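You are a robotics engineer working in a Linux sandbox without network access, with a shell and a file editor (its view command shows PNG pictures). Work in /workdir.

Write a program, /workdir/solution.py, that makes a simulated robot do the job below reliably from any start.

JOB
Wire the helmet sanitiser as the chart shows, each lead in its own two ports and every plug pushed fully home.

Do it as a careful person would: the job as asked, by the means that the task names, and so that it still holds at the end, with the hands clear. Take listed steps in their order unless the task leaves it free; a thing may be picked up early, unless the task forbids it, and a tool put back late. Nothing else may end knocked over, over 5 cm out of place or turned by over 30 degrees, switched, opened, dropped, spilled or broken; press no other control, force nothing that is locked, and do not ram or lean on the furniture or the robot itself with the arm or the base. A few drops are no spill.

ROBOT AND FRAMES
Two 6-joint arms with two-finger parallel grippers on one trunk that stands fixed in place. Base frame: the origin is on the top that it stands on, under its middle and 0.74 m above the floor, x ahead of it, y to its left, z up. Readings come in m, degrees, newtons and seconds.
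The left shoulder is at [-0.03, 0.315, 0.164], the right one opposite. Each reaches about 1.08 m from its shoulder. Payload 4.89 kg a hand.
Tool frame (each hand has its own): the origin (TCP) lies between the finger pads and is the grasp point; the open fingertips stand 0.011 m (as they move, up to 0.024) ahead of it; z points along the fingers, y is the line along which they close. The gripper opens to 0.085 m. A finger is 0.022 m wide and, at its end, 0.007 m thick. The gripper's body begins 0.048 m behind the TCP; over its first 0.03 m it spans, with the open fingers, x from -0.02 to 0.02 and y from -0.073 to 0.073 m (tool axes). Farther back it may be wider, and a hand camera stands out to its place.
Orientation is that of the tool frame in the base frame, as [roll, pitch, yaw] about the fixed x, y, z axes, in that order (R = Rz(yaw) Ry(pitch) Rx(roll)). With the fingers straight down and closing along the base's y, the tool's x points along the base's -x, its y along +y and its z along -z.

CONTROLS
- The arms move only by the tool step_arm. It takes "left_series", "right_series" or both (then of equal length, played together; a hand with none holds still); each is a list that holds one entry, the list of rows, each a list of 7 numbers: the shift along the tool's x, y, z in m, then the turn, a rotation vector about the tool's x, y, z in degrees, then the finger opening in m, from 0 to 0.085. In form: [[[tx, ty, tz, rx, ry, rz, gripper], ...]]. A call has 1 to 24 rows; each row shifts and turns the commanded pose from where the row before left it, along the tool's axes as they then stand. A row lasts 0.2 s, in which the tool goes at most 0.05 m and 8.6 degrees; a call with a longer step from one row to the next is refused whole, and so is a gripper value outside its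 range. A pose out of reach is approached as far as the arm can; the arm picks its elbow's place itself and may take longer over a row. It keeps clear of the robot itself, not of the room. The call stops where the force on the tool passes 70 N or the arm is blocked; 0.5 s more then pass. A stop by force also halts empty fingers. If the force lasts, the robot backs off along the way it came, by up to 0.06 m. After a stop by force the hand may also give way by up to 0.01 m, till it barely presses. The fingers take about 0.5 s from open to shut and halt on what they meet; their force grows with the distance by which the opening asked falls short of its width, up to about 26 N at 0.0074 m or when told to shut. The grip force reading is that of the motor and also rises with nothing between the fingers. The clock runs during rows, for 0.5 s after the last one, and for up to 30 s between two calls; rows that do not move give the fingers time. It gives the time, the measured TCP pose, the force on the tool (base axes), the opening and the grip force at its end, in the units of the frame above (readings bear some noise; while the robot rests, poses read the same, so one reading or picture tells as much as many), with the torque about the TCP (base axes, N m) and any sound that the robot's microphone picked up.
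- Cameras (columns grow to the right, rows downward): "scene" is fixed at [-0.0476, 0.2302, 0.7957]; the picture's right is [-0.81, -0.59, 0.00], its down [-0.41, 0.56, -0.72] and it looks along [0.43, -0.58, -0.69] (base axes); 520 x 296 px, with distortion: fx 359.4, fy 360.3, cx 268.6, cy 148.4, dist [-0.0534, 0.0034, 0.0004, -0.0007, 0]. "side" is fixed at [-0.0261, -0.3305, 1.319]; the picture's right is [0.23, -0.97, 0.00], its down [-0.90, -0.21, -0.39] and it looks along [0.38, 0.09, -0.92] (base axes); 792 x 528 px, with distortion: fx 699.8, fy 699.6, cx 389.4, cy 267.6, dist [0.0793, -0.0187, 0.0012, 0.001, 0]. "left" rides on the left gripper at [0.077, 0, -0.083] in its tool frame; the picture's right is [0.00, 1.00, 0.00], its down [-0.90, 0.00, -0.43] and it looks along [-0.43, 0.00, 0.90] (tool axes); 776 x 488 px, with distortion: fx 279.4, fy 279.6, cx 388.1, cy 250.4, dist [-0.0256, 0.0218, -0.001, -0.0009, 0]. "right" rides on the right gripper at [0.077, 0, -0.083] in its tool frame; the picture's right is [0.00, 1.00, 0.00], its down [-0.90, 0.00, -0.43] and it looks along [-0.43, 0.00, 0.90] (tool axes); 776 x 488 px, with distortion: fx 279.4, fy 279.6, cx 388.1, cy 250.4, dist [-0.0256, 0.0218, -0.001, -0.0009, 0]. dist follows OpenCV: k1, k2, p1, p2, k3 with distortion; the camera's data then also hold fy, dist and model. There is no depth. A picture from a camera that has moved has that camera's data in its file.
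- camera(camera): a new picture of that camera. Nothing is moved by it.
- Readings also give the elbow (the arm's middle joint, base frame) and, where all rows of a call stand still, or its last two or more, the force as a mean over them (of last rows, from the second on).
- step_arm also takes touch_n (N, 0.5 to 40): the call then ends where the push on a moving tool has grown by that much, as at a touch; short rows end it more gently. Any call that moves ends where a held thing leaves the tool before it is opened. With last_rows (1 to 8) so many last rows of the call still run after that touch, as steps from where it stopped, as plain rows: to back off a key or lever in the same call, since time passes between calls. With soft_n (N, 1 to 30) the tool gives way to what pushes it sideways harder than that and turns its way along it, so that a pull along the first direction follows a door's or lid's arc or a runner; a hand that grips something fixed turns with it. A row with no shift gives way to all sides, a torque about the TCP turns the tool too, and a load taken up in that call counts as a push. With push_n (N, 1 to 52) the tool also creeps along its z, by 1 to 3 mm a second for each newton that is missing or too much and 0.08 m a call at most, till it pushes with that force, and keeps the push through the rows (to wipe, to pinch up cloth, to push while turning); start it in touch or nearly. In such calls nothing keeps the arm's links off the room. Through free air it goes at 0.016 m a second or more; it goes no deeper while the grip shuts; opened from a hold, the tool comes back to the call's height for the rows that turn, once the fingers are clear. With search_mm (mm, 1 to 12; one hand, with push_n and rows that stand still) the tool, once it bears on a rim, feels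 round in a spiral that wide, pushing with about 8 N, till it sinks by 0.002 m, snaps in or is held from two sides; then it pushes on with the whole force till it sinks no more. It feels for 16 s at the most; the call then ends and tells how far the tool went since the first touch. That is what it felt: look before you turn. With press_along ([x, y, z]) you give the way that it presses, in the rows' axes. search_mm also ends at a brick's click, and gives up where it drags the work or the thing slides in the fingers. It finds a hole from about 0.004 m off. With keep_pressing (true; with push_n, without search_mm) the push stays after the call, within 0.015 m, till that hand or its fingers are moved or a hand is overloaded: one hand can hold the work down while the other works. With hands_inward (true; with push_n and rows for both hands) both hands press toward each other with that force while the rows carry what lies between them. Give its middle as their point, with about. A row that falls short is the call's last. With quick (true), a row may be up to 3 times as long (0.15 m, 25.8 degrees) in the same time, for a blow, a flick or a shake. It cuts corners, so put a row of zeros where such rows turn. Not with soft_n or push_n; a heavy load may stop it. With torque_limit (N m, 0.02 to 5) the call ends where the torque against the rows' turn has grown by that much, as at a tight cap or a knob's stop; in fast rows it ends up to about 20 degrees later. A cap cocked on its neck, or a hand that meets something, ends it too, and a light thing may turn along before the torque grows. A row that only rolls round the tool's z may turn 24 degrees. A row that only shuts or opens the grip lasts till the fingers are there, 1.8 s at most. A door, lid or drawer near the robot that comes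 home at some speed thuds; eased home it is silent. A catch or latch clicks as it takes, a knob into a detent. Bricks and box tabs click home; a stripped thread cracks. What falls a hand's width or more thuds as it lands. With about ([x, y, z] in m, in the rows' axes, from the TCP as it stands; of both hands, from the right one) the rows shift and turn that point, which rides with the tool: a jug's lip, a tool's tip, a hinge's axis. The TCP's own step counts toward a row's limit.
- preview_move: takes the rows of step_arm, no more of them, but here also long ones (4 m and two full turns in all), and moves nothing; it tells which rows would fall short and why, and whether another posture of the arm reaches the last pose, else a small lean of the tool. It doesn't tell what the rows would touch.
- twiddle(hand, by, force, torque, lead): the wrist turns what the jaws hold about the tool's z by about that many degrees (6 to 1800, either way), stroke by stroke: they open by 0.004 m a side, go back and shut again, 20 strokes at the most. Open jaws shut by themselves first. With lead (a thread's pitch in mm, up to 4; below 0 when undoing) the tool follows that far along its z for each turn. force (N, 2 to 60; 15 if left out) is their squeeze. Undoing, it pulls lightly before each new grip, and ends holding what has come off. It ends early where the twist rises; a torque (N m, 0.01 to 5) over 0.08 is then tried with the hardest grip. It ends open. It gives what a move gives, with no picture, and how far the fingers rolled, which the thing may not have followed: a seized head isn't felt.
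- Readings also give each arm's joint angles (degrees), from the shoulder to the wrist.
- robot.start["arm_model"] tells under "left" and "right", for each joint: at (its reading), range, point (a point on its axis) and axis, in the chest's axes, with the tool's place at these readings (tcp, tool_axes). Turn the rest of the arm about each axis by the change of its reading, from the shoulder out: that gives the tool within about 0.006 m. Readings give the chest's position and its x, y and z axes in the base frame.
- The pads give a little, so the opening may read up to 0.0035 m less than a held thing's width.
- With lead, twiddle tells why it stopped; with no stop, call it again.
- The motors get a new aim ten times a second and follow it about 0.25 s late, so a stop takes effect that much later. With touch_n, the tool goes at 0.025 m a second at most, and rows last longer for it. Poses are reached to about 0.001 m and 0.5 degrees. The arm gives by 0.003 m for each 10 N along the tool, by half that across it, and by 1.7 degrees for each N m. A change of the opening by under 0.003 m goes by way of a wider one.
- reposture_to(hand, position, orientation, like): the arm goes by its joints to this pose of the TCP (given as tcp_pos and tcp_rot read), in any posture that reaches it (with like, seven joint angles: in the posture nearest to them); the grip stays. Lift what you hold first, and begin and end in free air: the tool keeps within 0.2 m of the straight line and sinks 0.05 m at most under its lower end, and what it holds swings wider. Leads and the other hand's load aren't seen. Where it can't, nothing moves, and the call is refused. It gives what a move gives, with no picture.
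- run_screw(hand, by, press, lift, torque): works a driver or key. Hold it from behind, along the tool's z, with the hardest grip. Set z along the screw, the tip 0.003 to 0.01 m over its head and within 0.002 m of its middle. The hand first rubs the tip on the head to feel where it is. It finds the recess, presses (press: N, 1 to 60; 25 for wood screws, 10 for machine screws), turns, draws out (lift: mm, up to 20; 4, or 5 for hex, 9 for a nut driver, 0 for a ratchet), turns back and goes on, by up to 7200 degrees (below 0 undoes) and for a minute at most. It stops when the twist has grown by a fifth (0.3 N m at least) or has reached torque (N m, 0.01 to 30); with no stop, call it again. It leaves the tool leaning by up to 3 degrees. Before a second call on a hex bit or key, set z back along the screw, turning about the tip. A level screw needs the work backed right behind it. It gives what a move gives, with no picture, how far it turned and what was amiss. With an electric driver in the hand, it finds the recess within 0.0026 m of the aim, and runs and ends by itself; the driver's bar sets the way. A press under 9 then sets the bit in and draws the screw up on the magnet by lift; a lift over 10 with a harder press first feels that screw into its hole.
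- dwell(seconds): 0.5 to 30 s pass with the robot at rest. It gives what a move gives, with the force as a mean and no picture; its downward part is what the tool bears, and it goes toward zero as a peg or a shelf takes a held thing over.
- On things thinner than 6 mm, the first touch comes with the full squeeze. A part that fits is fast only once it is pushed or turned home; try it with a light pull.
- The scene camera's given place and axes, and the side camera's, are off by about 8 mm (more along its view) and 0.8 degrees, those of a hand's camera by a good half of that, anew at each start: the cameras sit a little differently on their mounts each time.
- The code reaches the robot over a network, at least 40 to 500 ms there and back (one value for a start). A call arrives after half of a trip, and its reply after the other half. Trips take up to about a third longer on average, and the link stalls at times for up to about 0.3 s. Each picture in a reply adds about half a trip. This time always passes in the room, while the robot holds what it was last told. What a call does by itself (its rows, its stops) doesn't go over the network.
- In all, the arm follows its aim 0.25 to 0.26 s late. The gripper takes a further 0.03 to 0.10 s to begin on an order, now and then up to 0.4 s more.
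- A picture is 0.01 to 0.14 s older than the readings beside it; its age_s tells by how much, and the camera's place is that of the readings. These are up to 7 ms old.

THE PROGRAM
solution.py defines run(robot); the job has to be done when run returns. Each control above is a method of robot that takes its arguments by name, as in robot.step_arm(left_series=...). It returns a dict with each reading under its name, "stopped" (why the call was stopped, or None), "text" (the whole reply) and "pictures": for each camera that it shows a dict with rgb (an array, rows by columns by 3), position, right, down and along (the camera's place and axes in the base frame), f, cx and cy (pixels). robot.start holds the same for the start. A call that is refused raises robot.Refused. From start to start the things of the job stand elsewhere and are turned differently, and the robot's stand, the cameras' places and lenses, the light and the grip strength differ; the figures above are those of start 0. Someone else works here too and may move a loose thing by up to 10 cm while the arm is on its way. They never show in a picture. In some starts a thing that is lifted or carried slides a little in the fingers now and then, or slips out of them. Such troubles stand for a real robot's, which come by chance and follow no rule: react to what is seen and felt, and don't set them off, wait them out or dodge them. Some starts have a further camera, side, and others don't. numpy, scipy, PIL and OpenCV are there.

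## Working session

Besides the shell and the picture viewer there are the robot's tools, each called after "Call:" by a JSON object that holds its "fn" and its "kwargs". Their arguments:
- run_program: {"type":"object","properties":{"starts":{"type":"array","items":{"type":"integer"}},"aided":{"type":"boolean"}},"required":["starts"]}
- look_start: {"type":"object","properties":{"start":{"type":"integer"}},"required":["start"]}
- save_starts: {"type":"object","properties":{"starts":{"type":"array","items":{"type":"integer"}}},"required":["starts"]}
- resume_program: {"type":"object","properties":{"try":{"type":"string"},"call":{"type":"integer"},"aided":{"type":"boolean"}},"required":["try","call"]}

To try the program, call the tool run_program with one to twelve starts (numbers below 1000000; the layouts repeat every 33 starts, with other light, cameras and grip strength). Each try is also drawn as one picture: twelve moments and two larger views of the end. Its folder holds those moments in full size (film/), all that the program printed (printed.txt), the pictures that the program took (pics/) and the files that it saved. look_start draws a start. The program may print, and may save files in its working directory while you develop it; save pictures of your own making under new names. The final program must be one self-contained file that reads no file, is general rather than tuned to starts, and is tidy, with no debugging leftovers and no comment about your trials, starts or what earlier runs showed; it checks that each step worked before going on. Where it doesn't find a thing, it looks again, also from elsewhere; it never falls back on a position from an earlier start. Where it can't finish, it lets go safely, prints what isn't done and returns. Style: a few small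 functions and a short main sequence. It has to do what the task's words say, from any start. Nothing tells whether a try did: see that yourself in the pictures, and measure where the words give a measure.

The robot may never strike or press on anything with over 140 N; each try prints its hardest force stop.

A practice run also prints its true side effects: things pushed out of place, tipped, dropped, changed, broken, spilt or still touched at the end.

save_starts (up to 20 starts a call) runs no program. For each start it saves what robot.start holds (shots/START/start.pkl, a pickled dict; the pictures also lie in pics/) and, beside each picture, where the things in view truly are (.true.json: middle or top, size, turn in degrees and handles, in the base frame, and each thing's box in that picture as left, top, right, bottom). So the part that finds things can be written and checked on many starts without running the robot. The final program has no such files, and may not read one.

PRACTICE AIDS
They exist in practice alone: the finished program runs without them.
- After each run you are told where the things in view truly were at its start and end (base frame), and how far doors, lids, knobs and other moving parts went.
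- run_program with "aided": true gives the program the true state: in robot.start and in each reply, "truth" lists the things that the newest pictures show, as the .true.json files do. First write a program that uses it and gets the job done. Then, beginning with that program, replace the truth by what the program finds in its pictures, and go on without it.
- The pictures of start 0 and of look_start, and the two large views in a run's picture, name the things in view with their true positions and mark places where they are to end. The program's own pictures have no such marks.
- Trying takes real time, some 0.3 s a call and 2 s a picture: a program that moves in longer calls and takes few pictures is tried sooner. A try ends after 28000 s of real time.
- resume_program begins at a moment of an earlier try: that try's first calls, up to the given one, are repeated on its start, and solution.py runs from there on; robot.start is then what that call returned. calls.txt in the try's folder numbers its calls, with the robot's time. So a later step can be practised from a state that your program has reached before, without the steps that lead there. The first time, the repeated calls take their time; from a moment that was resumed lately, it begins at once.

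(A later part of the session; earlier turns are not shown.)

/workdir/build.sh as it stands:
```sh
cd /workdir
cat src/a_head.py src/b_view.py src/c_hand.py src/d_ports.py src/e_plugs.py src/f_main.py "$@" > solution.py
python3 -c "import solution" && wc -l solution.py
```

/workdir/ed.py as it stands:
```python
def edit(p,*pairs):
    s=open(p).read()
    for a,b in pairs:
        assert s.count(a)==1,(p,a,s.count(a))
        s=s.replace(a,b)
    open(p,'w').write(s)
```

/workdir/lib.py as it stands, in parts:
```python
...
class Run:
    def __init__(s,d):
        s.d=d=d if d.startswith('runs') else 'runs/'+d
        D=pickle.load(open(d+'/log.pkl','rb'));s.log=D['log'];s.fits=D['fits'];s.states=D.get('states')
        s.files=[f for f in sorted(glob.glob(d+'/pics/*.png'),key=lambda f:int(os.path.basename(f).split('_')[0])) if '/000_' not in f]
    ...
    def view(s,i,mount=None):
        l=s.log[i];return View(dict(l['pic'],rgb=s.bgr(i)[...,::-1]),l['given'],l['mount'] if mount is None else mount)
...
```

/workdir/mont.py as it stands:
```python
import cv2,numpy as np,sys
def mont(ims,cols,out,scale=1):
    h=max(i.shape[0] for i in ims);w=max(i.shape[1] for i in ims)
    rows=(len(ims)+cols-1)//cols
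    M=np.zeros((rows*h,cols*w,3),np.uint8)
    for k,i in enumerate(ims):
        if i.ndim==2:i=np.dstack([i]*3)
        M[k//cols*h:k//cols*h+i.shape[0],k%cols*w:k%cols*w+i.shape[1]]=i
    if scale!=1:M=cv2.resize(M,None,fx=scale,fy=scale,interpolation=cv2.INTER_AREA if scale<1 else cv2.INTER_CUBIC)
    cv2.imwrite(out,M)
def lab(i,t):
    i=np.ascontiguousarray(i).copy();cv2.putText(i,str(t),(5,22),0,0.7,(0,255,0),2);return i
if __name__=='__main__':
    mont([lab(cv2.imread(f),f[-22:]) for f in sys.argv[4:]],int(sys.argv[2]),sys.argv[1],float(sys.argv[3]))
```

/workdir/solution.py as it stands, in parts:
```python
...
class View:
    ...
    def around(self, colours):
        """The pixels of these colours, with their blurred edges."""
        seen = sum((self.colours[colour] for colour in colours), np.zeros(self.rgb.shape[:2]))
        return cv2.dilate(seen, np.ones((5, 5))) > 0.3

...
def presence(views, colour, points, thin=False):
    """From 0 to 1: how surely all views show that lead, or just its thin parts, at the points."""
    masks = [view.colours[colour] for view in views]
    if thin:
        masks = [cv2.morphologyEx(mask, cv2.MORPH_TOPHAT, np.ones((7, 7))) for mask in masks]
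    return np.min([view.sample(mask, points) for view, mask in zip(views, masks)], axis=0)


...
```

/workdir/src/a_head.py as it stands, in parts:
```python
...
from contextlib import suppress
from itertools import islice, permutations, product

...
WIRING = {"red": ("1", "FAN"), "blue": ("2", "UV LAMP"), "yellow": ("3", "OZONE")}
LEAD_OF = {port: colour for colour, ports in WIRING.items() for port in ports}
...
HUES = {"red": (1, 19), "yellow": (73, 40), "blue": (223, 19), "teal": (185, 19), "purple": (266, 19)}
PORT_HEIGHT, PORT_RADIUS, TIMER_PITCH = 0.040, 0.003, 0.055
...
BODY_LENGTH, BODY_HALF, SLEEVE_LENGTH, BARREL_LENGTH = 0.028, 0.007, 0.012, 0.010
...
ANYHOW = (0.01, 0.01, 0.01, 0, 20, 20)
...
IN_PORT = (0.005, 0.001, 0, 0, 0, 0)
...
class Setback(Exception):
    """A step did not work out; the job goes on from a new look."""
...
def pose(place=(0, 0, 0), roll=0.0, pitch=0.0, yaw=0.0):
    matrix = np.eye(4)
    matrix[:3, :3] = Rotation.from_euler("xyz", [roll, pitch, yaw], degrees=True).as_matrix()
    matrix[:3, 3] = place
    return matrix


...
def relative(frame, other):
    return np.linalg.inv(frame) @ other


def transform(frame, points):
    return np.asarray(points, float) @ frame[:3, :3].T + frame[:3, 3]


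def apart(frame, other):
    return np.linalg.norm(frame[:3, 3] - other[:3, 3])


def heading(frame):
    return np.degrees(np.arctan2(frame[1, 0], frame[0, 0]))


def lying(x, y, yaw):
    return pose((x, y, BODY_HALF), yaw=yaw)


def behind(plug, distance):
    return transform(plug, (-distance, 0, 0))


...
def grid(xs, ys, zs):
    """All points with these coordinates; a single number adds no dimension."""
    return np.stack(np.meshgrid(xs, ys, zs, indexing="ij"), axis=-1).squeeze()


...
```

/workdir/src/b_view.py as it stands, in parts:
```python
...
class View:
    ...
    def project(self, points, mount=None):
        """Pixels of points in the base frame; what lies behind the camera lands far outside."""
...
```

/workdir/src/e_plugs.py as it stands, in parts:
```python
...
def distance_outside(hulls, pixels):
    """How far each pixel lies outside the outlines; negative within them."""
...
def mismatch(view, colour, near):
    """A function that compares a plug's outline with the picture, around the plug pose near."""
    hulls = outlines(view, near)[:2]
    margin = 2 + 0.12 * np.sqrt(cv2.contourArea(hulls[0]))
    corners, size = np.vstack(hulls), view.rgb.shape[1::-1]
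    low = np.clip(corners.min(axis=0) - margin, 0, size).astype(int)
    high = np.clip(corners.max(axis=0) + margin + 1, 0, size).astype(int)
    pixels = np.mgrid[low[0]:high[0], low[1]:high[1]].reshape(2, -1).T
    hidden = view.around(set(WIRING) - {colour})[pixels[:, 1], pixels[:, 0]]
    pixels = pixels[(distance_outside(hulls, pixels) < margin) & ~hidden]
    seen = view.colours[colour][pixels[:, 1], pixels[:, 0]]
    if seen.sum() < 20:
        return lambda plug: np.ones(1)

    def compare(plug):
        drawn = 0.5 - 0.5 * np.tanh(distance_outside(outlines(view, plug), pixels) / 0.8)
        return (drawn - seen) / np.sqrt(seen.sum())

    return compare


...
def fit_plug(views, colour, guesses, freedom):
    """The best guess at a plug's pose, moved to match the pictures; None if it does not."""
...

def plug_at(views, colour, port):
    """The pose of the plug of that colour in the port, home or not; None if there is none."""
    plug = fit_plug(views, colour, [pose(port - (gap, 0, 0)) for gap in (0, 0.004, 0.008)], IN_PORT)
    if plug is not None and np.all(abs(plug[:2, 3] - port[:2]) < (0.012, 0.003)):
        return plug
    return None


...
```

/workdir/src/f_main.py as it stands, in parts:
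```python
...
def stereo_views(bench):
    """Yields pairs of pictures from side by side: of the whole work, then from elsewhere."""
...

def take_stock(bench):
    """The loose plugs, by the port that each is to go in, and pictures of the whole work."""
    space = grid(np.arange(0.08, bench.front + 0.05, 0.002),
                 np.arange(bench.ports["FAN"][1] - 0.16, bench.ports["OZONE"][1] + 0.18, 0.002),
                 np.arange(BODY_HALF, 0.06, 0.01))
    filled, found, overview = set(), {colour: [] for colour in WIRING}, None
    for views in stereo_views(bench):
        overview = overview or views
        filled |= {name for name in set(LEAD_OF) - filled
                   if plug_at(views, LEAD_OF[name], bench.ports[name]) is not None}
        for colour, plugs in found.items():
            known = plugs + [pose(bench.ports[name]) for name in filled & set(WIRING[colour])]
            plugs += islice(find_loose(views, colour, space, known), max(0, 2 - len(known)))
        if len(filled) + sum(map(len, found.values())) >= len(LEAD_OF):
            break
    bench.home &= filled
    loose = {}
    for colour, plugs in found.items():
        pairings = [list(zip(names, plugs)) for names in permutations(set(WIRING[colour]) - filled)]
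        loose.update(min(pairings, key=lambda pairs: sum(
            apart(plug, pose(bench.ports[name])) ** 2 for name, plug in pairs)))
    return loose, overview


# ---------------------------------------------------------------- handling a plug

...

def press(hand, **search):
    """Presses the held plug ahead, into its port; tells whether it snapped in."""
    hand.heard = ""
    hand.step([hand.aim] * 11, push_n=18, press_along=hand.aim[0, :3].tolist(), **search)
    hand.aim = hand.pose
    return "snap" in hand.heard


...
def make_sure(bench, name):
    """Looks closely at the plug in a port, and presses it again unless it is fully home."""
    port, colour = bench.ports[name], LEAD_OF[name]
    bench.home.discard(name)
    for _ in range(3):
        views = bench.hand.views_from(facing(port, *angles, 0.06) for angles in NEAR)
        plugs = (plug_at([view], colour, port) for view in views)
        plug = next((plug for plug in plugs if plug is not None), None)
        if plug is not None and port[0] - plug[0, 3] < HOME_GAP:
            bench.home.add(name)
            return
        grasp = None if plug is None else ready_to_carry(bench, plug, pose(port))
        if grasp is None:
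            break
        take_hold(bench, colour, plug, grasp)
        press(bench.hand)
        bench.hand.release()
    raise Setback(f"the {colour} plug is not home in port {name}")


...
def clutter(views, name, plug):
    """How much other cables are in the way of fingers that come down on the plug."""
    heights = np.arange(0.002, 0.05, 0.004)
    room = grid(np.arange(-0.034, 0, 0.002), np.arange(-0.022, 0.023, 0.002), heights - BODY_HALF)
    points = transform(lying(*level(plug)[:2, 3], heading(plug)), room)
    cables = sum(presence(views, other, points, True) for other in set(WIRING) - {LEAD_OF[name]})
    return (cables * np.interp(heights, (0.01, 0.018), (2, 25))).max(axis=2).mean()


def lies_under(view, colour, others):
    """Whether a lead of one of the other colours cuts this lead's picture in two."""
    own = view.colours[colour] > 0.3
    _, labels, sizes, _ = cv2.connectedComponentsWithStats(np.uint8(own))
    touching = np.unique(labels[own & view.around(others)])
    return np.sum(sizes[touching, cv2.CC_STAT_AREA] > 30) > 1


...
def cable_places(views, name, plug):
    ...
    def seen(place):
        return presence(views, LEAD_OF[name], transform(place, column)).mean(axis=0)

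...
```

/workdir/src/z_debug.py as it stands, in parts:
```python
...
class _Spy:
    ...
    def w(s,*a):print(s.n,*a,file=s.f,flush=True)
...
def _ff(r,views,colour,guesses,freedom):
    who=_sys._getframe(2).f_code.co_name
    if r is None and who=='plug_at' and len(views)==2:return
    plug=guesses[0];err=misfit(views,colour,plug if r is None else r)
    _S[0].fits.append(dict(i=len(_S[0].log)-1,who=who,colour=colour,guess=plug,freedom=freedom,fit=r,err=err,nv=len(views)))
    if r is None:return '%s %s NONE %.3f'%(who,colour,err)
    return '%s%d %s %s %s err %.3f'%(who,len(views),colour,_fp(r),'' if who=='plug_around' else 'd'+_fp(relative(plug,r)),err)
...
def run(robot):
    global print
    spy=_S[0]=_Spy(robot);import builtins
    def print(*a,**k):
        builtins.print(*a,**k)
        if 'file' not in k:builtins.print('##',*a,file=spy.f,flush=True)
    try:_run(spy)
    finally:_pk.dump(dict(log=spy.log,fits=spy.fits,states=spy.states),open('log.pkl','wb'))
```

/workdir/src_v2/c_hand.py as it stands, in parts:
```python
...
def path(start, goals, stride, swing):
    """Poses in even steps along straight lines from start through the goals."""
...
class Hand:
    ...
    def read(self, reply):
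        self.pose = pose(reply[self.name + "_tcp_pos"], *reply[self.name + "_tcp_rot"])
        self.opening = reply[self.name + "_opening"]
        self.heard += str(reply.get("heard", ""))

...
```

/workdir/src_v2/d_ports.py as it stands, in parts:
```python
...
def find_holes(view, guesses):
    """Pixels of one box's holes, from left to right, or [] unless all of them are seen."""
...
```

```bash
cd /workdir && free -m; cat /sys/fs/cgroup/memory.max /sys/fs/cgroup/memory.peak /sys/fs/cgroup/memory.events 2>/dev/null; cat > t13.py <<'E'
from lib import *
import lib
# does a focal scale (per camera) in the adjustment take away the stereo height bias?
def sight(R):
    P=R.states[0]['ports'];S=[]
    for i,l in enumerate(R.log):
        if 'survey' not in l['who']:continue
        v=R.view(i);aim=l['tcp']
        best=min((['1','2','3'],['OZONE'],['UV LAMP'],['FAN']),key=lambda n:np.linalg.norm(relative(aim,pose(P[n[len(n)//2]]))[:2,3]))
        S+=[(n,v,h,l['hand']) for n,h in zip(best,find_holes(v,[P[n] for n in best]))]
    return P,S
for d in sorted(glob.glob('runs/01[45]_start*')):
    if not os.path.exists(d+'/log.pkl'):continue
    R=Run(d);P,S=sight(R);names=list(P);H=['left','right'];out=[]
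    f0={id(v):v.focal.copy() for _,v,_,_ in S}
    for sig in(1e-5,0.01):
        def mis(x):
            p=x[:18].reshape(6,3);m=x[18:].reshape(2,7);r=[]
            for n,v,h,hand in S:
                k=H.index(hand);v.focal=f0[id(v)]*(1+m[k,6]);r.append(v.project(p[names.index(n)],m[k,:6])-h)
            return np.r_[np.ravel(r)/.15,(p[:,2]-.04)/.0005,np.ravel(m/([.02]*3+[1]*3+[sig]))]
        x0=np.r_[np.ravel(list(P.values())),np.ravel([np.r_[R.states[0]['hands'][h]['mount'],0] for h in H])]
        f=least_squares(mis,x0,loss='soft_l1',f_scale=2,x_scale='jac',max_nfev=20);m=f.x[18:25]
        i=R.states[0]['i'];V=[R.view(i+k,m[:6]) for k in(0,1)]
        for v in V:v.focal=v.focal*(1+m[6])
        E=[]
        for t in R.log[i+1]['truth'][::2]:
            g=lying(*t['centre'][:2],t['yaw']-90)@pose((.015,0,0));p=fit_plug(V,t['name'].split()[0],[g],ANYHOW)
            if p is not None:E.append(behind(p,.015)-t['centre'])
        px=f.x[:18].reshape(6,3)[:,0]*1000;px-=np.round(px.mean()/10)*10
        out.append('cost %.0f f %.1f%% mz %.1f err %s portx %.1f..%.1f'%(f.cost,m[6]*100,m[2]*1000,np.median(E,axis=0)*1000,px.min(),px.max()))
    print(d[5:],' | '.join(out))
E
time python3 t13.py
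```

```text
               total        used        free      shared  buff/cache   available
Mem:            3984         354        3477          13         378        3630
Swap:              0           0           0
014_start19 cost 18 f -0.0% mz -0.3 err [ 0.4 -0.   0. ] portx -0.3..0.0 | cost 18 f -0.5% mz 0.7 err [0.2 0.  0.6] portx -0.3..0.0
014_start20 cost 22 f -0.0% mz -4.6 err [ 2.5  1.1 -3.3] portx -0.8..0.2 | cost 22 f -0.5% mz -3.7 err [ 2.1  1.2 -2.6] portx -0.8..0.2
014_start25 cost 22 f -0.0% mz -3.9 err [ 0.7  0.2 -2.9] portx -0.9..-0.4 | cost 21 f -0.5% mz -3.0 err [ 0.3  0.3 -2.1] portx -0.8..-0.3
014_start26 cost 32 f 0.0% mz -3.7 err [-0.4  0.3  0.7] portx -0.3..-0.0 | cost 32 f 0.2% mz -4.1 err [-0.3  0.2  0.4] portx -0.3..-0.0
014_start29 cost 16 f -0.0% mz -2.9 err [-0.5  0.1  2.6] portx -0.2..0.3 | cost 14 f -1.0% mz -1.0 err [-1.3  0.1  4. ] portx -0.3..0.3
014_start31 cost 20 f -0.0% mz 4.7 err [ 0.1  0.2 -0.7] portx -0.5..-0.1 | cost 19 f -0.2% mz 4.9 err [-0.1  0.2 -0.4] portx -0.5..-0.1
014_start34 cost 26 f 0.0% mz 4.4 err [-0.1  1.2 -0.2] portx -0.4..0.2 | cost 25 f 0.6% mz 3.3 err [ 0.4  1.2 -0.9] portx -0.4..0.1
014_start44 cost 29 f 0.0% mz -3.5 err [-0.7 -0.2  0.7] portx -0.8..-0.2 | cost 29 f 0.1% mz -3.8 err [-0.6 -0.2  0.6] portx -0.7..-0.2
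014_start50 cost 24 f -0.0% mz 3.6 err [ 0.1  0.9 -2.6] portx -1.0..-0.5 | cost 24 f -0.4% mz 4.5 err [-0.1  1.  -2.1] portx -1.0..-0.5
014_start51 cost 11 f -0.0% mz -3.8 err [ 0.8 -0.2  0.5] portx -0.4..0.4 | cost 11 f -0.3% mz -3.2 err [ 0.6 -0.2  0.9] portx -0.4..0.4
015_start16 cost 19 f 0.0% mz -6.3 err [-0.8 -0.   2.5] portx -0.7..-0.0 | cost 19 f 0.5% mz -7.2 err [-0.5 -0.1  1.8] portx -0.7..-0.0
015_start21 cost 21 f -0.0% mz -2.9 err [ 0.6  0.1 -0.8] portx -0.8..-0.2 | cost 19 f -0.6% mz -1.8 err [0.1 0.1 0.1] portx -0.8..-0.2
015_start22 cost 36 f 0.0% mz -1.4 err [-1.   1.1  0.5] portx -0.4..-0.1 | cost 35 f 0.1% mz -1.5 err [-0.9  1.1  0.3] portx -0.5..-0.1
015_start24 cost 19 f -0.0% mz -3.8 err [-1.8 -0.1  1.4] portx -0.5..0.1 | cost 18 f -0.5% mz -2.6 err [-2.  -0.1  2. ] portx -0.6..0.1
015_start27 cost 30 f 0.0% mz 10.3 err [ 0.4  0.2 -1.3] portx -0.7..-0.1 | cost 29 f 0.5% mz 9.2 err [ 0.7  0.1 -1.9] portx -0.6..-0.1
015_start28 cost 20 f 0.0% mz -9.7 err [-2.  -0.7  1.6] portx -0.5..0.2 | cost 19 f 0.2% mz -10.1 err [-1.9 -0.7  1.4] portx -0.5..0.2
015_start30 cost 32 f -0.0% mz -7.9 err [-2.  -0.2  2.4] portx -1.0..-0.1 | cost 31 f -1.0% mz -5.6 err [-2.6 -0.   3.7] portx -1.1..-0.1
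015_start42 cost 28 f 0.0% mz 2.5 err [-0.4  0.3  1.4] portx -0.3..0.2 | cost 26 f 1.0% mz 0.6 err [0.1 0.3 0.2] portx -0.3..0.2
015_start65 cost 37 f -0.0% mz -8.9 err [ 0.2 -0.3 -0.9] portx -0.4..0.6 | cost 37 f -0.2% mz -8.4 err [ 0.2 -0.3 -0.7] portx -0.4..0.6
015_start83 cost 17 f 0.0% mz -5.4 err [0.4 0.7 0.3] portx -0.4..0.0 | cost 17 f 0.3% mz -6.1 err [ 0.5  0.7 -0.1] portx -0.4..0.0
real	1m13.371s
user	1m8.522s
sys	0m1.197s
```

```bash
cd /workdir && cat > src/b_view.py <<'E'
# ---------------------------------------------------------------- pictures

class View:
    """A white-balanced picture of a hand camera, with the place it was taken from."""

    def __init__(self, picture, given, mount):
        self.given, self.mount = given, mount
        self.focal = np.array([picture["f"], picture.get("fy", picture["f"])])
        self.centre = np.array([picture["cx"], picture["cy"]])
        self.lens = picture.get("dist", np.zeros(5))
        rgb = np.asarray(picture["rgb"], np.float32)
        high, low = rgb.max(axis=2), rgb.min(axis=2)
        plain = (high > 40) & (high < 245) & (low > 0.6 * high)
        self.rgb = rgb / np.median(rgb[plain] / high[plain, None], axis=0)

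    @cached_property
    def colours(self):
        """For each colour, how surely each pixel has it, from 0 to 1."""
        hsv = cv2.cvtColor(cv2.GaussianBlur(self.rgb, (0, 0), 0.6), cv2.COLOR_RGB2HSV)
        hue, saturation, value = cv2.split(hsv)
        vivid = np.clip((saturation * value / (value + 8) - 0.22) / 0.3, 0, 1)
        return {name: vivid * np.clip((half - abs((hue - own + 180) % 360 - 180)) / 5, 0, 1)
                for name, (own, half) in HUES.items()}

    @cached_property
    def cables(self):
        """The leads' colours without the plugs."""
        return {name: cv2.morphologyEx(self.colours[name], cv2.MORPH_TOPHAT, np.ones((7, 7)))
                for name in WIRING}

    @cached_property
    def fringes(self):
        """The leads' pixels with their blurred edges."""
        return {name: cv2.dilate(self.colours[name], np.ones((5, 5))) > 0.3 for name in WIRING}

    def project(self, points, mount=None):
        """Pixels of points in the base frame; what lies behind the camera lands far outside."""
        mount = self.mount if mount is None else mount
        local = transform(np.linalg.inv(self.given @ pose(mount[:3], *mount[3:])), points)
        depth = np.maximum(local[..., 2], 1e-6)
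        x, y = np.clip(local[..., 0] / depth, -3, 3), np.clip(local[..., 1] / depth, -3, 3)
        k1, k2, p1, p2, k3 = self.lens
        r2 = x * x + y * y
        gain = 1 + r2 * (k1 + r2 * (k2 + r2 * k3)) + 2 * (p1 * y + p2 * x)
        bent = np.stack([x * gain + p2 * r2, y * gain + p1 * r2], axis=-1)
        return bent * self.focal + self.centre

    def sample(self, image, points):
        """The image's values at a grid of points in the base frame."""
        pixels = np.float32(self.project(points)).reshape(len(points), -1, 2)
        return cv2.remap(image, pixels, None, cv2.INTER_LINEAR).reshape(points.shape[:-1])


def cable_at(views, colour, points):
    """From 0 to 1: how surely all the views show that lead's cable at each point."""
    return np.min([view.sample(view.cables[colour], points) for view in views], axis=0)


E
python3 - <<'E'
from ed import edit
edit('src/a_head.py',('from itertools','from functools import cached_property\nfrom itertools'))
p='src/e_plugs.py';s=open(p).read()
a=s.index('def plug_at(')
s=s[:a]+'''def is_in(plug, port):
    """Whether the plug sticks in the port, home or not."""
    return plug is not None and np.all(abs(plug[:3, 3] - port) < (0.014, 0.008, 0.012))


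def plug_around(views, colour, middle):
    """The pose of a plug of that colour around this point, however it lies; or None."""
    for pitches in ((0,), (-20, 30, 60)):
        guesses = [pose((*middle[:2], z), 0, pitch, yaw) @ pose((0.015, 0, 0))
                   for z, pitch, yaw in product({BODY_HALF, middle[2]}, pitches, range(0, 360, 20))]
        plug = fit_plug(views, colour, guesses, ANYHOW)
        if plug is not None:
            break
    return plug


def find_plugs(views, colour, space, known):
    """Yields the plugs of one colour in a grid of points, other than the known ones."""
    seen = np.min([view.sample(view.colours[colour], space) for view in views], axis=0)
    bulk = cv2.GaussianBlur(seen, (0, 0), 2.5)
    taken, tried = [behind(plug, 0.015) for plug in known], []
    for _ in range(6):
        for middle in taken + tried:
            bulk[np.linalg.norm((space - middle) * (1, 1, 0.5), axis=-1) < 0.02] = 0
        if bulk.max() < 0.35:
            return
        tried.append(space[np.unravel_index(bulk.argmax(), bulk.shape)])
        plug = plug_around(views, colour, tried[-1])
        if plug is not None and all(np.linalg.norm(behind(plug, 0.015) - middle) > 0.012
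                                    for middle in taken):
            taken.append(behind(plug, 0.015))
            yield plug


'''
open(p,'w').write(s)
edit(p,('''    hidden = view.around(set(WIRING) - {colour})[pixels[:, 1], pixels[:, 0]]
    pixels = pixels[(distance_outside(hulls, pixels) < margin) & ~hidden]
''','''    pixels = pixels[distance_outside(hulls, pixels) < margin]
    for other in set(WIRING) - {colour}:
        pixels = pixels[~view.fringes[other][pixels[:, 1], pixels[:, 0]]]
'''))
p='src/f_main.py';s=open(p).read()
a=s.index('def take_stock(');b=s.index('# ---------------------------------------------------------------- handling')
s=s[:a]+'''def search(bench):
    """The plugs, by the port that each is for, and a pair of pictures of the whole work."""
    space = grid(np.arange(0.06, bench.front + 0.05, 0.002),
                 np.arange(bench.ports["FAN"][1] - 0.16, bench.ports["OZONE"][1] + 0.18, 0.002),
                 np.arange(BODY_HALF, 0.06, 0.011))
    found, overview, named = {colour: [] for colour in WIRING}, [], {}
    for views in stereo_views(bench):
        overview = overview or views
        for colour, plugs in found.items():
            plugs += islice(find_plugs(views, colour, space, plugs), 2 - len(plugs))
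        if sum(map(len, found.values())) == len(LEAD_OF):
            break
    for colour, plugs in found.items():
        pairings = [list(zip(names, plugs)) for names in permutations(WIRING[colour])]
        named.update(min(pairings, key=lambda pairs: sum(
            apart(plug, pose(bench.ports[name])) ** 2 - is_in(plug, bench.ports[name])
            for name, plug in pairs)))
    return named, overview


def take_stock(bench):
    """The loose plugs and the overview, set right by the heights that most plugs must have."""
    plugs, views = search(bench)
    if not plugs:
        raise Setback("no plug is to be seen")
    heights = np.array([behind(plug, 0.015)[2] for plug in plugs.values()])
    fix = pose((0, 0, np.median(np.where(heights > 0.025, PORT_HEIGHT, BODY_HALF) - heights)))
    for view in views:
        view.given = fix @ view.given
    loose = {name: fix @ plug for name, plug in plugs.items()
             if not is_in(fix @ plug, bench.ports[name])}
    for name, plug in loose.items():
        if behind(plug, 0.015)[2] < 0.012 and abs(plug[2, 0]) < 0.15:
            loose[name] = lying(*plug[:2, 3], heading(plug))
    bench.home -= set(loose)
    return loose, views


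'''+s[b:]
open(p,'w').write(s)
edit(p,('''        plugs = (plug_at([view], colour, port) for view in views)
        plug = next((plug for plug in plugs if plug is not None), None)
''','''        plugs = (fit_plug([view], colour, guesses, IN_PORT) for view in views)
        plug = next((plug for plug in plugs if is_in(plug, port)), None)
'''),('''    bench.home.discard(name)
''','''    guesses = [pose(port - (gap, 0, 0)) for gap in (0, 0.004, 0.008)]
    bench.home.discard(name)
'''),
('presence(views, other, points, True)','cable_at(views, other, points)'),
('presence(views, LEAD_OF[name], transform','cable_at(views, LEAD_OF[name], transform'),
('''    touching = np.unique(labels[own & view.around(others)])
    return np.sum(sizes[touching, cv2.CC_STAT_AREA] > 30) > 1
''','''    pieces = (np.unique(labels[own & view.fringes[other]]) for other in others)
    return any(np.sum(sizes[touching, cv2.CC_STAT_AREA] > 30) > 1 for touching in pieces)
'''),
('def press(hand, **search):','def press(hand, **options):'),
('.tolist(), **search)','.tolist(), **options)'))
edit('src/z_debug.py',("    if r is None and who=='plug_at' and len(views)==2:return\n","    if who=='<genexpr>':who='plug_at'\n"),
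("    finally:_pk","    finally:import resource;spy.w('MEM',resource.getrusage(0).ru_maxrss//1024,'CPU',int(_tm.process_time()));_pk"))
E
cat > t14.py <<'E'
from lib import *
import lib
# replay take_stock on saved stereo pairs and compare with the truth
class B:pass
for d in sorted(glob.glob(f'runs/{sys.argv[1]}')):
    if not os.path.exists(d+'/log.pkl'):continue
    R=Run(d);E=[];bad=[];t0=time.time();n=0
    for k,s in enumerate(R.states[:9]):
        V=[R.view(s['i']),R.view(s['i']+1)];lib.stereo_views=lambda b:[V];n+=1
        b=B();b.ports=s['ports'];b.front=min(p[0] for p in b.ports.values());b.home=set()
        got=[];se=search
        def spy(b):
            r=se(b);got.append(len(r[0]));return r
        lib.search=spy
        loose,_=take_stock(b)
        T=[t for t in R.log[s['i']+1]['truth'] if t['centre'][2]<.035]
        if got[0]!=6 or len(T)!=len(loose):bad.append((k,got[0],len(loose),len(T)))
        for name,p in loose.items():
            if T:E.append(min((behind(p,.015)-t['centre'] for t in T),key=np.linalg.norm))
    print(d[5:],'bad',bad,'maxerr',np.abs(E).max(0)*1000,'%.1fs'%((time.time()-t0)/n),flush=True)
E
(python3 t14.py '015*' > v/o1 & python3 t14.py '014*' > v/o2; wait; cat v/o1 v/o2; python3 t14.py '013_start1[157]')
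```

```text
015_start16 bad [] maxerr [2.3 1.7 0. ] 1.4s
015_start21 bad [] maxerr [1.4 1.4 0. ] 1.4s
015_start22 bad [] maxerr [2.  1.3 0. ] 1.5s
015_start24 bad [] maxerr [2.2 1.1 0. ] 1.4s
015_start27 bad [] maxerr [0.9 1.  0. ] 1.3s
015_start28 bad [] maxerr [2.3 1.8 0. ] 1.4s
015_start30 bad [] maxerr [2.6 2.4 0. ] 1.3s
015_start42 bad [] maxerr [1.8 1.6 0. ] 1.3s
015_start65 bad [] maxerr [1.6 1.9 0. ] 1.3s
015_start83 bad [] maxerr [1.4 2.1 0. ] 1.5s
014_start19 bad [] maxerr [0.8 0.7 0. ] 1.5s
014_start20 bad [] maxerr [3.3 2.5 0. ] 1.4s
014_start25 bad [] maxerr [1.1 2.5 0. ] 1.5s
014_start26 bad [] maxerr [1.7 2.9 0. ] 1.5s
014_start29 bad [] maxerr [1.  1.7 0. ] 1.3s
014_start31 bad [] maxerr [1.2 2.1 0. ] 1.4s
014_start34 bad [(4, 5, 3, 4), (5, 5, 2, 3), (6, 5, 1, 2)] maxerr [1.6 1.5 3.9] 1.6s
014_start44 bad [] maxerr [2.6 2.5 0. ] 1.2s
014_start50 bad [] maxerr [1.7 2.9 0. ] 1.4s
014_start51 bad [] maxerr [1.6 1.2 0. ] 1.5s
013_start11 bad [] maxerr [2.2 1.9 2.3] 1.1s
013_start15 bad [] maxerr [1.2 1.6 0.3] 1.5s
013_start17 bad [(5, 5, 1, 2), (6, 5, 2, 3), (7, 5, 2, 3)] maxerr [2.4 2.5 2.4] 2.3s
```

```bash
cd /workdir && cat build.sh && wc -l src/*.py && cat src/a_head.py src/b_view.py src/c_hand.py
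```

```text
cd /workdir
cat src/a_head.py src/b_view.py src/c_hand.py src/d_ports.py src/e_plugs.py src/f_main.py "$@" > solution.py
python3 -c "import solution" && wc -l solution.py
   97 src/a_head.py
   58 src/b_view.py
  109 src/c_hand.py
   76 src/d_ports.py
  116 src/e_plugs.py
  416 src/f_main.py
   30 src/x_collect.py
   18 src/y_exp.py
   82 src/z_debug.py
 1002 total
"""Wires the helmet sanitiser: three leads, each from a timer port to a device's port.

Both hand cameras are calibrated on the ports. Then, plug by plug: look, pick up the one that
is least in the way, measure how it sits in the fingers, press it home and check it.
Lengths are in m and angles in degrees; a pose is a 4 x 4 matrix in the base frame.
"""
from collections import Counter, namedtuple
from contextlib import suppress
from functools import cached_property
from itertools import islice, permutations, product

import cv2
import numpy as np
from scipy.optimize import least_squares
from scipy.spatial.transform import Rotation

# The wiring chart: each lead's two ports.
WIRING = {"red": ("1", "FAN"), "blue": ("2", "UV LAMP"), "yellow": ("3", "OZONE")}
LEAD_OF = {port: colour for colour, ports in WIRING.items() for port in ports}
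OTHER_END = {port: other for ports in WIRING.values() for port, other in permutations(ports)}
# The order in which the leads get least in each other's way, unless a plug is blocked.
ORDER = ["2", "UV LAMP", "FAN", "1", "3", "OZONE"]
# The middle and the half width of each colour's range of hues.
HUES = {"red": (1, 19), "yellow": (73, 40), "blue": (223, 19), "teal": (185, 19), "purple": (266, 19)}

PORT_HEIGHT, PORT_RADIUS, TIMER_PITCH = 0.040, 0.003, 0.055
BOX_DEPTH, BOX_WIDTH, BOX_HEIGHT = 0.08, 0.09, 0.095
# A plug's frame lies in the front face of its square body, with x along the barrel.
BODY_LENGTH, BODY_HALF, SLEEVE_LENGTH, BARREL_LENGTH = 0.028, 0.007, 0.012, 0.010
FINGER_REACH, FINGER_HALF = 0.0243, 0.011
OPEN, AJAR, SHUT = 0.085, 0.028, 0.0

# How far a plug may be from where it is expected: along its x, y, z and about them.
ON_TABLE = (0.01, 0.01, 0, 0, 0, 20)
ANYHOW = (0.01, 0.01, 0.01, 0, 20, 20)
IN_FINGERS = (0, 0.001, 0.003, 0, 6, 0)
IN_PORT = (0.005, 0.001, 0, 0, 0, 0)
GOOD_FIT = 0.18
HOME_GAP = 0.0012


class Setback(Exception):
    """A step did not work out; the job goes on from a new look."""


# ---------------------------------------------------------------- geometry

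def pose(place=(0, 0, 0), roll=0.0, pitch=0.0, yaw=0.0):
    matrix = np.eye(4)
    matrix[:3, :3] = Rotation.from_euler("xyz", [roll, pitch, yaw], degrees=True).as_matrix()
    matrix[:3, 3] = place
    return matrix


def shifted(frame, by):
    """The pose moved along the base's axes."""
    return pose(by) @ frame


def relative(frame, other):
    return np.linalg.inv(frame) @ other


def transform(frame, points):
    return np.asarray(points, float) @ frame[:3, :3].T + frame[:3, 3]


def apart(frame, other):
    return np.linalg.norm(frame[:3, 3] - other[:3, 3])


def heading(frame):
    return np.degrees(np.arctan2(frame[1, 0], frame[0, 0]))


def lying(x, y, yaw):
    return pose((x, y, BODY_HALF), yaw=yaw)


def behind(plug, distance):
    return transform(plug, (-distance, 0, 0))


def turn_of(frame):
    return Rotation.from_matrix(frame[:3, :3]).as_rotvec(degrees=True)


def grid(xs, ys, zs):
    """All points with these coordinates; a single number adds no dimension."""
    return np.stack(np.meshgrid(xs, ys, zs, indexing="ij"), axis=-1).squeeze()


def pointing(place, tilt=0.0, yaw=0.0, roll=0.0):
    """A tool pose with the camera behind and the fingers down, tilted ahead by tilt."""
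    return pose(place, roll=roll, yaw=yaw) @ pose(pitch=180 - tilt)


# ---------------------------------------------------------------- pictures

class View:
    """A white-balanced picture of a hand camera, with the place it was taken from."""

    def __init__(self, picture, given, mount):
        self.given, self.mount = given, mount
        self.focal = np.array([picture["f"], picture.get("fy", picture["f"])])
        self.centre = np.array([picture["cx"], picture["cy"]])
        self.lens = picture.get("dist", np.zeros(5))
        rgb = np.asarray(picture["rgb"], np.float32)
        high, low = rgb.max(axis=2), rgb.min(axis=2)
        plain = (high > 40) & (high < 245) & (low > 0.6 * high)
        self.rgb = rgb / np.median(rgb[plain] / high[plain, None], axis=0)

    @cached_property
    def colours(self):
        """For each colour, how surely each pixel has it, from 0 to 1."""
        hsv = cv2.cvtColor(cv2.GaussianBlur(self.rgb, (0, 0), 0.6), cv2.COLOR_RGB2HSV)
        hue, saturation, value = cv2.split(hsv)
        vivid = np.clip((saturation * value / (value + 8) - 0.22) / 0.3, 0, 1)
        return {name: vivid * np.clip((half - abs((hue - own + 180) % 360 - 180)) / 5, 0, 1)
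                for name, (own, half) in HUES.items()}

    @cached_property
    def cables(self):
        """The leads' colours without the plugs."""
        return {name: cv2.morphologyEx(self.colours[name], cv2.MORPH_TOPHAT, np.ones((7, 7)))
                for name in WIRING}

    @cached_property
    def fringes(self):
        """The leads' pixels with their blurred edges."""
        return {name: cv2.dilate(self.colours[name], np.ones((5, 5))) > 0.3 for name in WIRING}

    def project(self, points, mount=None):
        """Pixels of points in the base frame; what lies behind the camera lands far outside."""
        mount = self.mount if mount is None else mount
        local = transform(np.linalg.inv(self.given @ pose(mount[:3], *mount[3:])), points)
        depth = np.maximum(local[..., 2], 1e-6)
        x, y = np.clip(local[..., 0] / depth, -3, 3), np.clip(local[..., 1] / depth, -3, 3)
        k1, k2, p1, p2, k3 = self.lens
        r2 = x * x + y * y
        gain = 1 + r2 * (k1 + r2 * (k2 + r2 * k3)) + 2 * (p1 * y + p2 * x)
        bent = np.stack([x * gain + p2 * r2, y * gain + p1 * r2], axis=-1)
        return bent * self.focal + self.centre

    def sample(self, image, points):
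        """The image's values at a grid of points in the base frame."""
        pixels = np.float32(self.project(points)).reshape(len(points), -1, 2)
        return cv2.remap(image, pixels, None, cv2.INTER_LINEAR).reshape(points.shape[:-1])


def cable_at(views, colour, points):
    """From 0 to 1: how surely all the views show that lead's cable at each point."""
    return np.min([view.sample(view.cables[colour], points) for view in views], axis=0)


# ---------------------------------------------------------------- moving a hand

def path(start, goals, stride, swing):
    """Poses in even steps along straight lines from start through the goals."""
    steps = [start]
    for goal in goals:
        start = steps[-1]
        way = relative(start, goal)
        turn = turn_of(way)
        count = 1 + int(max(apart(start, goal) / stride, np.linalg.norm(turn) / swing))
        for share in np.arange(1, count + 1) / count:
            part = pose(share * way[:3, 3])
            part[:3, :3] = Rotation.from_rotvec(share * turn, degrees=True).as_matrix()
            steps.append(start @ part)
    return steps


class Hand:
    """One arm: keeps track of its commanded pose, its readings and its camera's mounting."""

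    def __init__(self, robot, name):
        self.robot, self.name = robot, name
        self.foot = np.array(robot.start["arm_model"][name]["point"][0][:2])
        self.mount = np.zeros(6)
        self.grip = OPEN
        self.heard = ""
        self.read(robot.start)
        self.aim = self.pose
        picture = robot.start["pictures"][name]
        axes = np.column_stack([picture["right"], picture["down"], picture["along"]])
        angles = Rotation.from_matrix(axes).as_euler("xyz", degrees=True)
        self.camera = relative(self.pose, pose(picture["position"], *angles))

    def read(self, reply):
        self.pose = pose(reply[self.name + "_tcp_pos"], *reply[self.name + "_tcp_rot"])
        self.opening = reply[self.name + "_opening"]
        self.heard += str(reply.get("heard", ""))

    def series(self, steps):
        rows = [np.r_[way[:3, 3], turn_of(way), self.grip].round(7).tolist()
                for way in map(relative, steps, steps[1:])]
        return {self.name + "_series": [rows]}

    def step(self, steps, **options):
        """Follows a path of up to 24 steps; returns why it ended early, or None."""
        reply = self.robot.step_arm(**self.series(steps), **options)
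        self.read(reply)
        trouble = reply["stopped"] or next((key for key in reply if "out of reach" in key), None)
        self.aim = self.pose if trouble else steps[-1]
        return trouble

    def move(self, *goals, stride=0.04, **options):
        steps = path(self.aim, goals + goals[-1:], stride, 8.0)
        for first in range(0, len(steps) - 1, 24):
            trouble = self.step(steps[first:first + 25], **options)
            if trouble:
                raise Setback(trouble)

    def spans(self, *goals):
        """Whether the goals leave the arm some play and its wrist clear of both arms' feet."""
        wrists = np.array([transform(goal, (0, 0, -0.242))[:2] for goal in goals])
        own, other = (np.linalg.norm(wrists - self.foot * (1, side), axis=1) for side in (1, -1))
        return own.min() > 0.25 and own.max() < 0.905 and other.min() > 0.165

    def reaches(self, *goals):
        finest_first = (path(self.aim, goals, 0.015 * n, 4.0 * n) for n in range(1, 45))
        steps = next(steps for steps in finest_first if len(steps) <= 25)
        return not any("fall short" in key for key in self.robot.preview_move(**self.series(steps)))

        self.grip = opening
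        self.step([self.aim] * 3)

    def release(self):
        """Opens the fingers a little and lifts them over the plugs in the ports."""
        self.set_grip(AJAR)
        self.move(shifted(self.aim, (-0.003, 0, max(0.0, 0.09 - self.aim[2, 3]))), stride=0.02)

    def feel(self, *goals):
        """Goes gently through the goals, or stops just over what it touches on the way."""
        try:
            self.move(*goals, stride=0.005, touch_n=5)
        except Setback:
            self.move(shifted(self.pose, (0, 0, 0.001)))

    def settle(self, goal):
        """Takes up the joints' play by small corrections."""
        for _ in range(3):
            miss = goal[:3, 3] - self.pose[:3, 3]
            if np.abs(miss).max() < 0.001:
                return
            self.move(shifted(self.aim, np.clip(0.7 * miss, -0.003, 0.003)))

    def holds_plug(self):
        return abs(self.opening - 2 * BODY_HALF) < 0.002

    def look(self):
        picture = self.robot.camera(camera=self.name)["pictures"][self.name]
        return View(picture, self.pose @ self.camera, self.mount)

    def views_from(self, places):
        """Pictures from those of the places that are in reach, taken as they are asked for."""
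        for place in places:
            if self.spans(place) and self.reaches(place):
                with suppress(Setback):
                    self.move(place)
                yield self.look()
```

```bash
cd /workdir && cat src/d_ports.py src/e_plugs.py
```

```text
# ---------------------------------------------------------------- the ports

def box_front(view, colour):
    """Roughly where the port of the box of that colour is; None unless all the box is seen."""
    def extent(pixels):
        return np.r_[pixels.min(axis=0), pixels.max(axis=0)]

    mask = np.uint8(view.colours[colour] > 0.4)
    blobs = cv2.findContours(mask, cv2.RETR_EXTERNAL, cv2.CHAIN_APPROX_SIMPLE)[0]
    if not blobs:
        return None
    seen = extent(max(blobs, key=cv2.contourArea)[:, 0])
    box = grid((0, BOX_DEPTH), (-BOX_WIDTH / 2, BOX_WIDTH / 2), (0, BOX_HEIGHT)).reshape(-1, 3)
    fit = least_squares(lambda foot: extent(view.project(box + (*foot, 0))) - seen,
                        view.given[:2, 3] + (0.15, 0))
    return np.r_[fit.x, PORT_HEIGHT] if np.abs(fit.fun).max() < 8 else None


def hole_likeness(face, cell):
    """How much each spot of a face looks like a dark hole in a metal ring, from -1 to 1."""
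    half = round(0.008 / cell)
    radius = np.hypot(*np.mgrid[-half:half + 1, -half:half + 1]) * cell
    hole, ring = radius < PORT_RADIUS, abs(radius - PORT_RADIUS - 0.0005) < 0.0005
    patterns = [cv2.GaussianBlur(np.float32(shine * ring - hole), (0, 0), 0.0005 / cell)
                for shine in (0.0, 1.0, 3.0, 10.0)]
    scores = [cv2.matchTemplate(face, pattern, cv2.TM_CCOEFF_NORMED) for pattern in patterns]
    return np.pad(np.max(scores, axis=0), half)


def find_holes(view, guesses):
    """Pixels of one box's holes, from left to right, or [] unless all of them are seen."""
    cell = 0.0002
    x, y, z = np.mean(guesses, axis=0)
    reach = 0.04 + TIMER_PITCH * (len(guesses) - 1) / 2
    face = grid(x, y - np.arange(-reach, reach, cell), z + np.arange(-0.03, 0.03, cell))
    likeness = hole_likeness(view.sample(view.rgb[..., 2], face), cell)
    holes = []
    for _ in guesses:
        best = np.unravel_index(likeness.argmax(), likeness.shape)
        if likeness[best] < 0.72:
            return []
        near = np.linalg.norm(face - face[best], axis=2) < 0.01
        weights = np.clip(likeness[near] - 0.9 * likeness[best], 0, None)
        holes.append(np.average(face[near], axis=0, weights=weights))
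        likeness[near] = 0
    holes.sort(key=lambda hole: -hole[1])
    if np.any(abs(np.diff(holes, axis=0) - (0, -TIMER_PITCH, 0)) > 0.008):
        return []
    return view.project(holes)


def adjust(ports, mounts, sightings):
    """Fits the ports and the cameras' mountings to the sightings; returns each one's miss."""
    names = list(ports)
    places = np.array([ports[name] for name in names])

    def unpack(values):
        return values[:places.size].reshape(-1, 3), values[places.size:].reshape(-1, 6)

    def misses(values):
        points, tried = unpack(values)
        mount_of = {id(mount): new for mount, new in zip(mounts, tried)}
        pixels = [view.project(points[names.index(name)], mount_of[id(view.mount)]) - pixel
                  for name, view, pixel in sightings]
        return np.r_[np.ravel(pixels) / 0.15, (points[:, 2] - PORT_HEIGHT) / 0.0005,
                     np.ravel(points - places) / 0.05, np.ravel(tried / ([0.02] * 3 + [1.0] * 3))]

    fit = least_squares(misses, np.r_[places.ravel(), np.ravel(mounts)], loss="soft_l1",
                        f_scale=2.0, x_scale="jac", max_nfev=30)
    points, fitted = unpack(fit.x)
    ports.update(zip(names, points))
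    for mount, new in zip(mounts, fitted):
        mount[:] = new
    return 0.15 * np.linalg.norm(fit.fun[:2 * len(sightings)].reshape(-1, 2), axis=1)


# ---------------------------------------------------------------- the plugs

def plug_parts():
    """Corner points of a plug's convex parts: rounded body, sleeve and the cable's first bit."""
    def ring(x, radius):
        return [(x, radius * np.cos(a), radius * np.sin(a)) for a in np.arange(12) * np.pi / 6]

    rounding, end = 0.003, -BODY_LENGTH - SLEEVE_LENGTH
    core = np.array([BODY_LENGTH / 2, BODY_HALF, BODY_HALF]) - rounding
    ways = grid((0, 1), (0, 1), (0, 1)).reshape(-1, 3)[1:]
    corner = core + rounding * ways / np.linalg.norm(ways, axis=1, keepdims=True)
    body = (grid((-1, 1), (-1, 1), (-1, 1)).reshape(-1, 1, 3) * corner).reshape(-1, 3)
    return [body - (BODY_LENGTH / 2, 0, 0), ring(-BODY_LENGTH, 0.0052) + ring(end, 0.0026),
            ring(end, 0.002) + ring(end - 0.006, 0.002)]


PLUG_PARTS = plug_parts()


def outlines(view, plug):
    return [cv2.convexHull(np.float32(view.project(transform(plug, part))))[:, 0]
            for part in PLUG_PARTS]


def distance_outside(hulls, pixels):
    """How far each pixel lies outside the outlines; negative within them."""
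    distances = []
    for hull in hulls:
        edges = np.roll(hull, -1, axis=0) - hull
        normals = edges[:, ::-1] * (1, -1) / (np.linalg.norm(edges, axis=1, keepdims=True) + 1e-9)
        distances.append((pixels @ normals.T - (hull * normals).sum(axis=1)).max(axis=1))
    return np.min(distances, axis=0)


def mismatch(view, colour, near):
    """A function that compares a plug's outline with the picture, around the plug pose near."""
    hulls = outlines(view, near)[:2]
    margin = 2 + 0.12 * np.sqrt(cv2.contourArea(hulls[0]))
    corners, size = np.vstack(hulls), view.rgb.shape[1::-1]
    low = np.clip(corners.min(axis=0) - margin, 0, size).astype(int)
    high = np.clip(corners.max(axis=0) + margin + 1, 0, size).astype(int)
    pixels = np.mgrid[low[0]:high[0], low[1]:high[1]].reshape(2, -1).T
    pixels = pixels[distance_outside(hulls, pixels) < margin]
    for other in set(WIRING) - {colour}:
        pixels = pixels[~view.fringes[other][pixels[:, 1], pixels[:, 0]]]
    seen = view.colours[colour][pixels[:, 1], pixels[:, 0]]
    if seen.sum() < 20:
        return lambda plug: np.ones(1)

    def compare(plug):
        drawn = 0.5 - 0.5 * np.tanh(distance_outside(outlines(view, plug), pixels) / 0.8)
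        return (drawn - seen) / np.sqrt(seen.sum())

    return compare


def misfit(views, colour, plug):
    """The wrongly coloured area as a share of the plug's; near 0 where the plug truly is."""
    return np.mean([np.sum(mismatch(view, colour, plug)(plug) ** 2) for view in views])


def fit_plug(views, colour, guesses, freedom):
    """The best guess at a plug's pose, moved to match the pictures; None if it does not."""
    plug = min(guesses, key=lambda guess: misfit(views, colour, guess))
    free = np.flatnonzero(freedom)

    def moved(values):
        change = np.zeros(6)
        change[free] = (values - 10) * np.take(freedom, free)
        return plug @ pose(change[:3], *change[3:])

    def misses(values, comparisons):
        return np.hstack([0.01 * (values - 10)] + [each(moved(values)) for each in comparisons])

    values = np.full(len(free), 10.0)  # not around 0, as the solver's steps are relative
    for _ in range(3):
        comparisons = [mismatch(view, colour, moved(values)) for view in views]
        values = least_squares(misses, values, args=(comparisons,), diff_step=3e-4, ftol=1e-3,
                               max_nfev=12).x
    return moved(values) if misfit(views, colour, moved(values)) < GOOD_FIT else None


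def is_in(plug, port):
    """Whether the plug sticks in the port, home or not."""
    return plug is not None and np.all(abs(plug[:3, 3] - port) < (0.014, 0.008, 0.012))


def plug_around(views, colour, middle):
    """The pose of a plug of that colour around this point, however it lies; or None."""
    for pitches in ((0,), (-20, 30, 60)):
        guesses = [pose((*middle[:2], z), 0, pitch, yaw) @ pose((0.015, 0, 0))
                   for z, pitch, yaw in product({BODY_HALF, middle[2]}, pitches, range(0, 360, 20))]
        plug = fit_plug(views, colour, guesses, ANYHOW)
        if plug is not None:
            break
    return plug


def find_plugs(views, colour, space, known):
    """Yields the plugs of one colour in a grid of points, other than the known ones."""
    seen = np.min([view.sample(view.colours[colour], space) for view in views], axis=0)
    bulk = cv2.GaussianBlur(seen, (0, 0), 2.5)
    taken, tried = [behind(plug, 0.015) for plug in known], []
    for _ in range(6):
        for middle in taken + tried:
            bulk[np.linalg.norm((space - middle) * (1, 1, 0.5), axis=-1) < 0.02] = 0
        if bulk.max() < 0.35:
            return
        tried.append(space[np.unravel_index(bulk.argmax(), bulk.shape)])
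        plug = plug_around(views, colour, tried[-1])
        if plug is not None and all(np.linalg.norm(behind(plug, 0.015) - middle) > 0.012
                                    for middle in taken):
            taken.append(behind(plug, 0.015))
            yield plug
```

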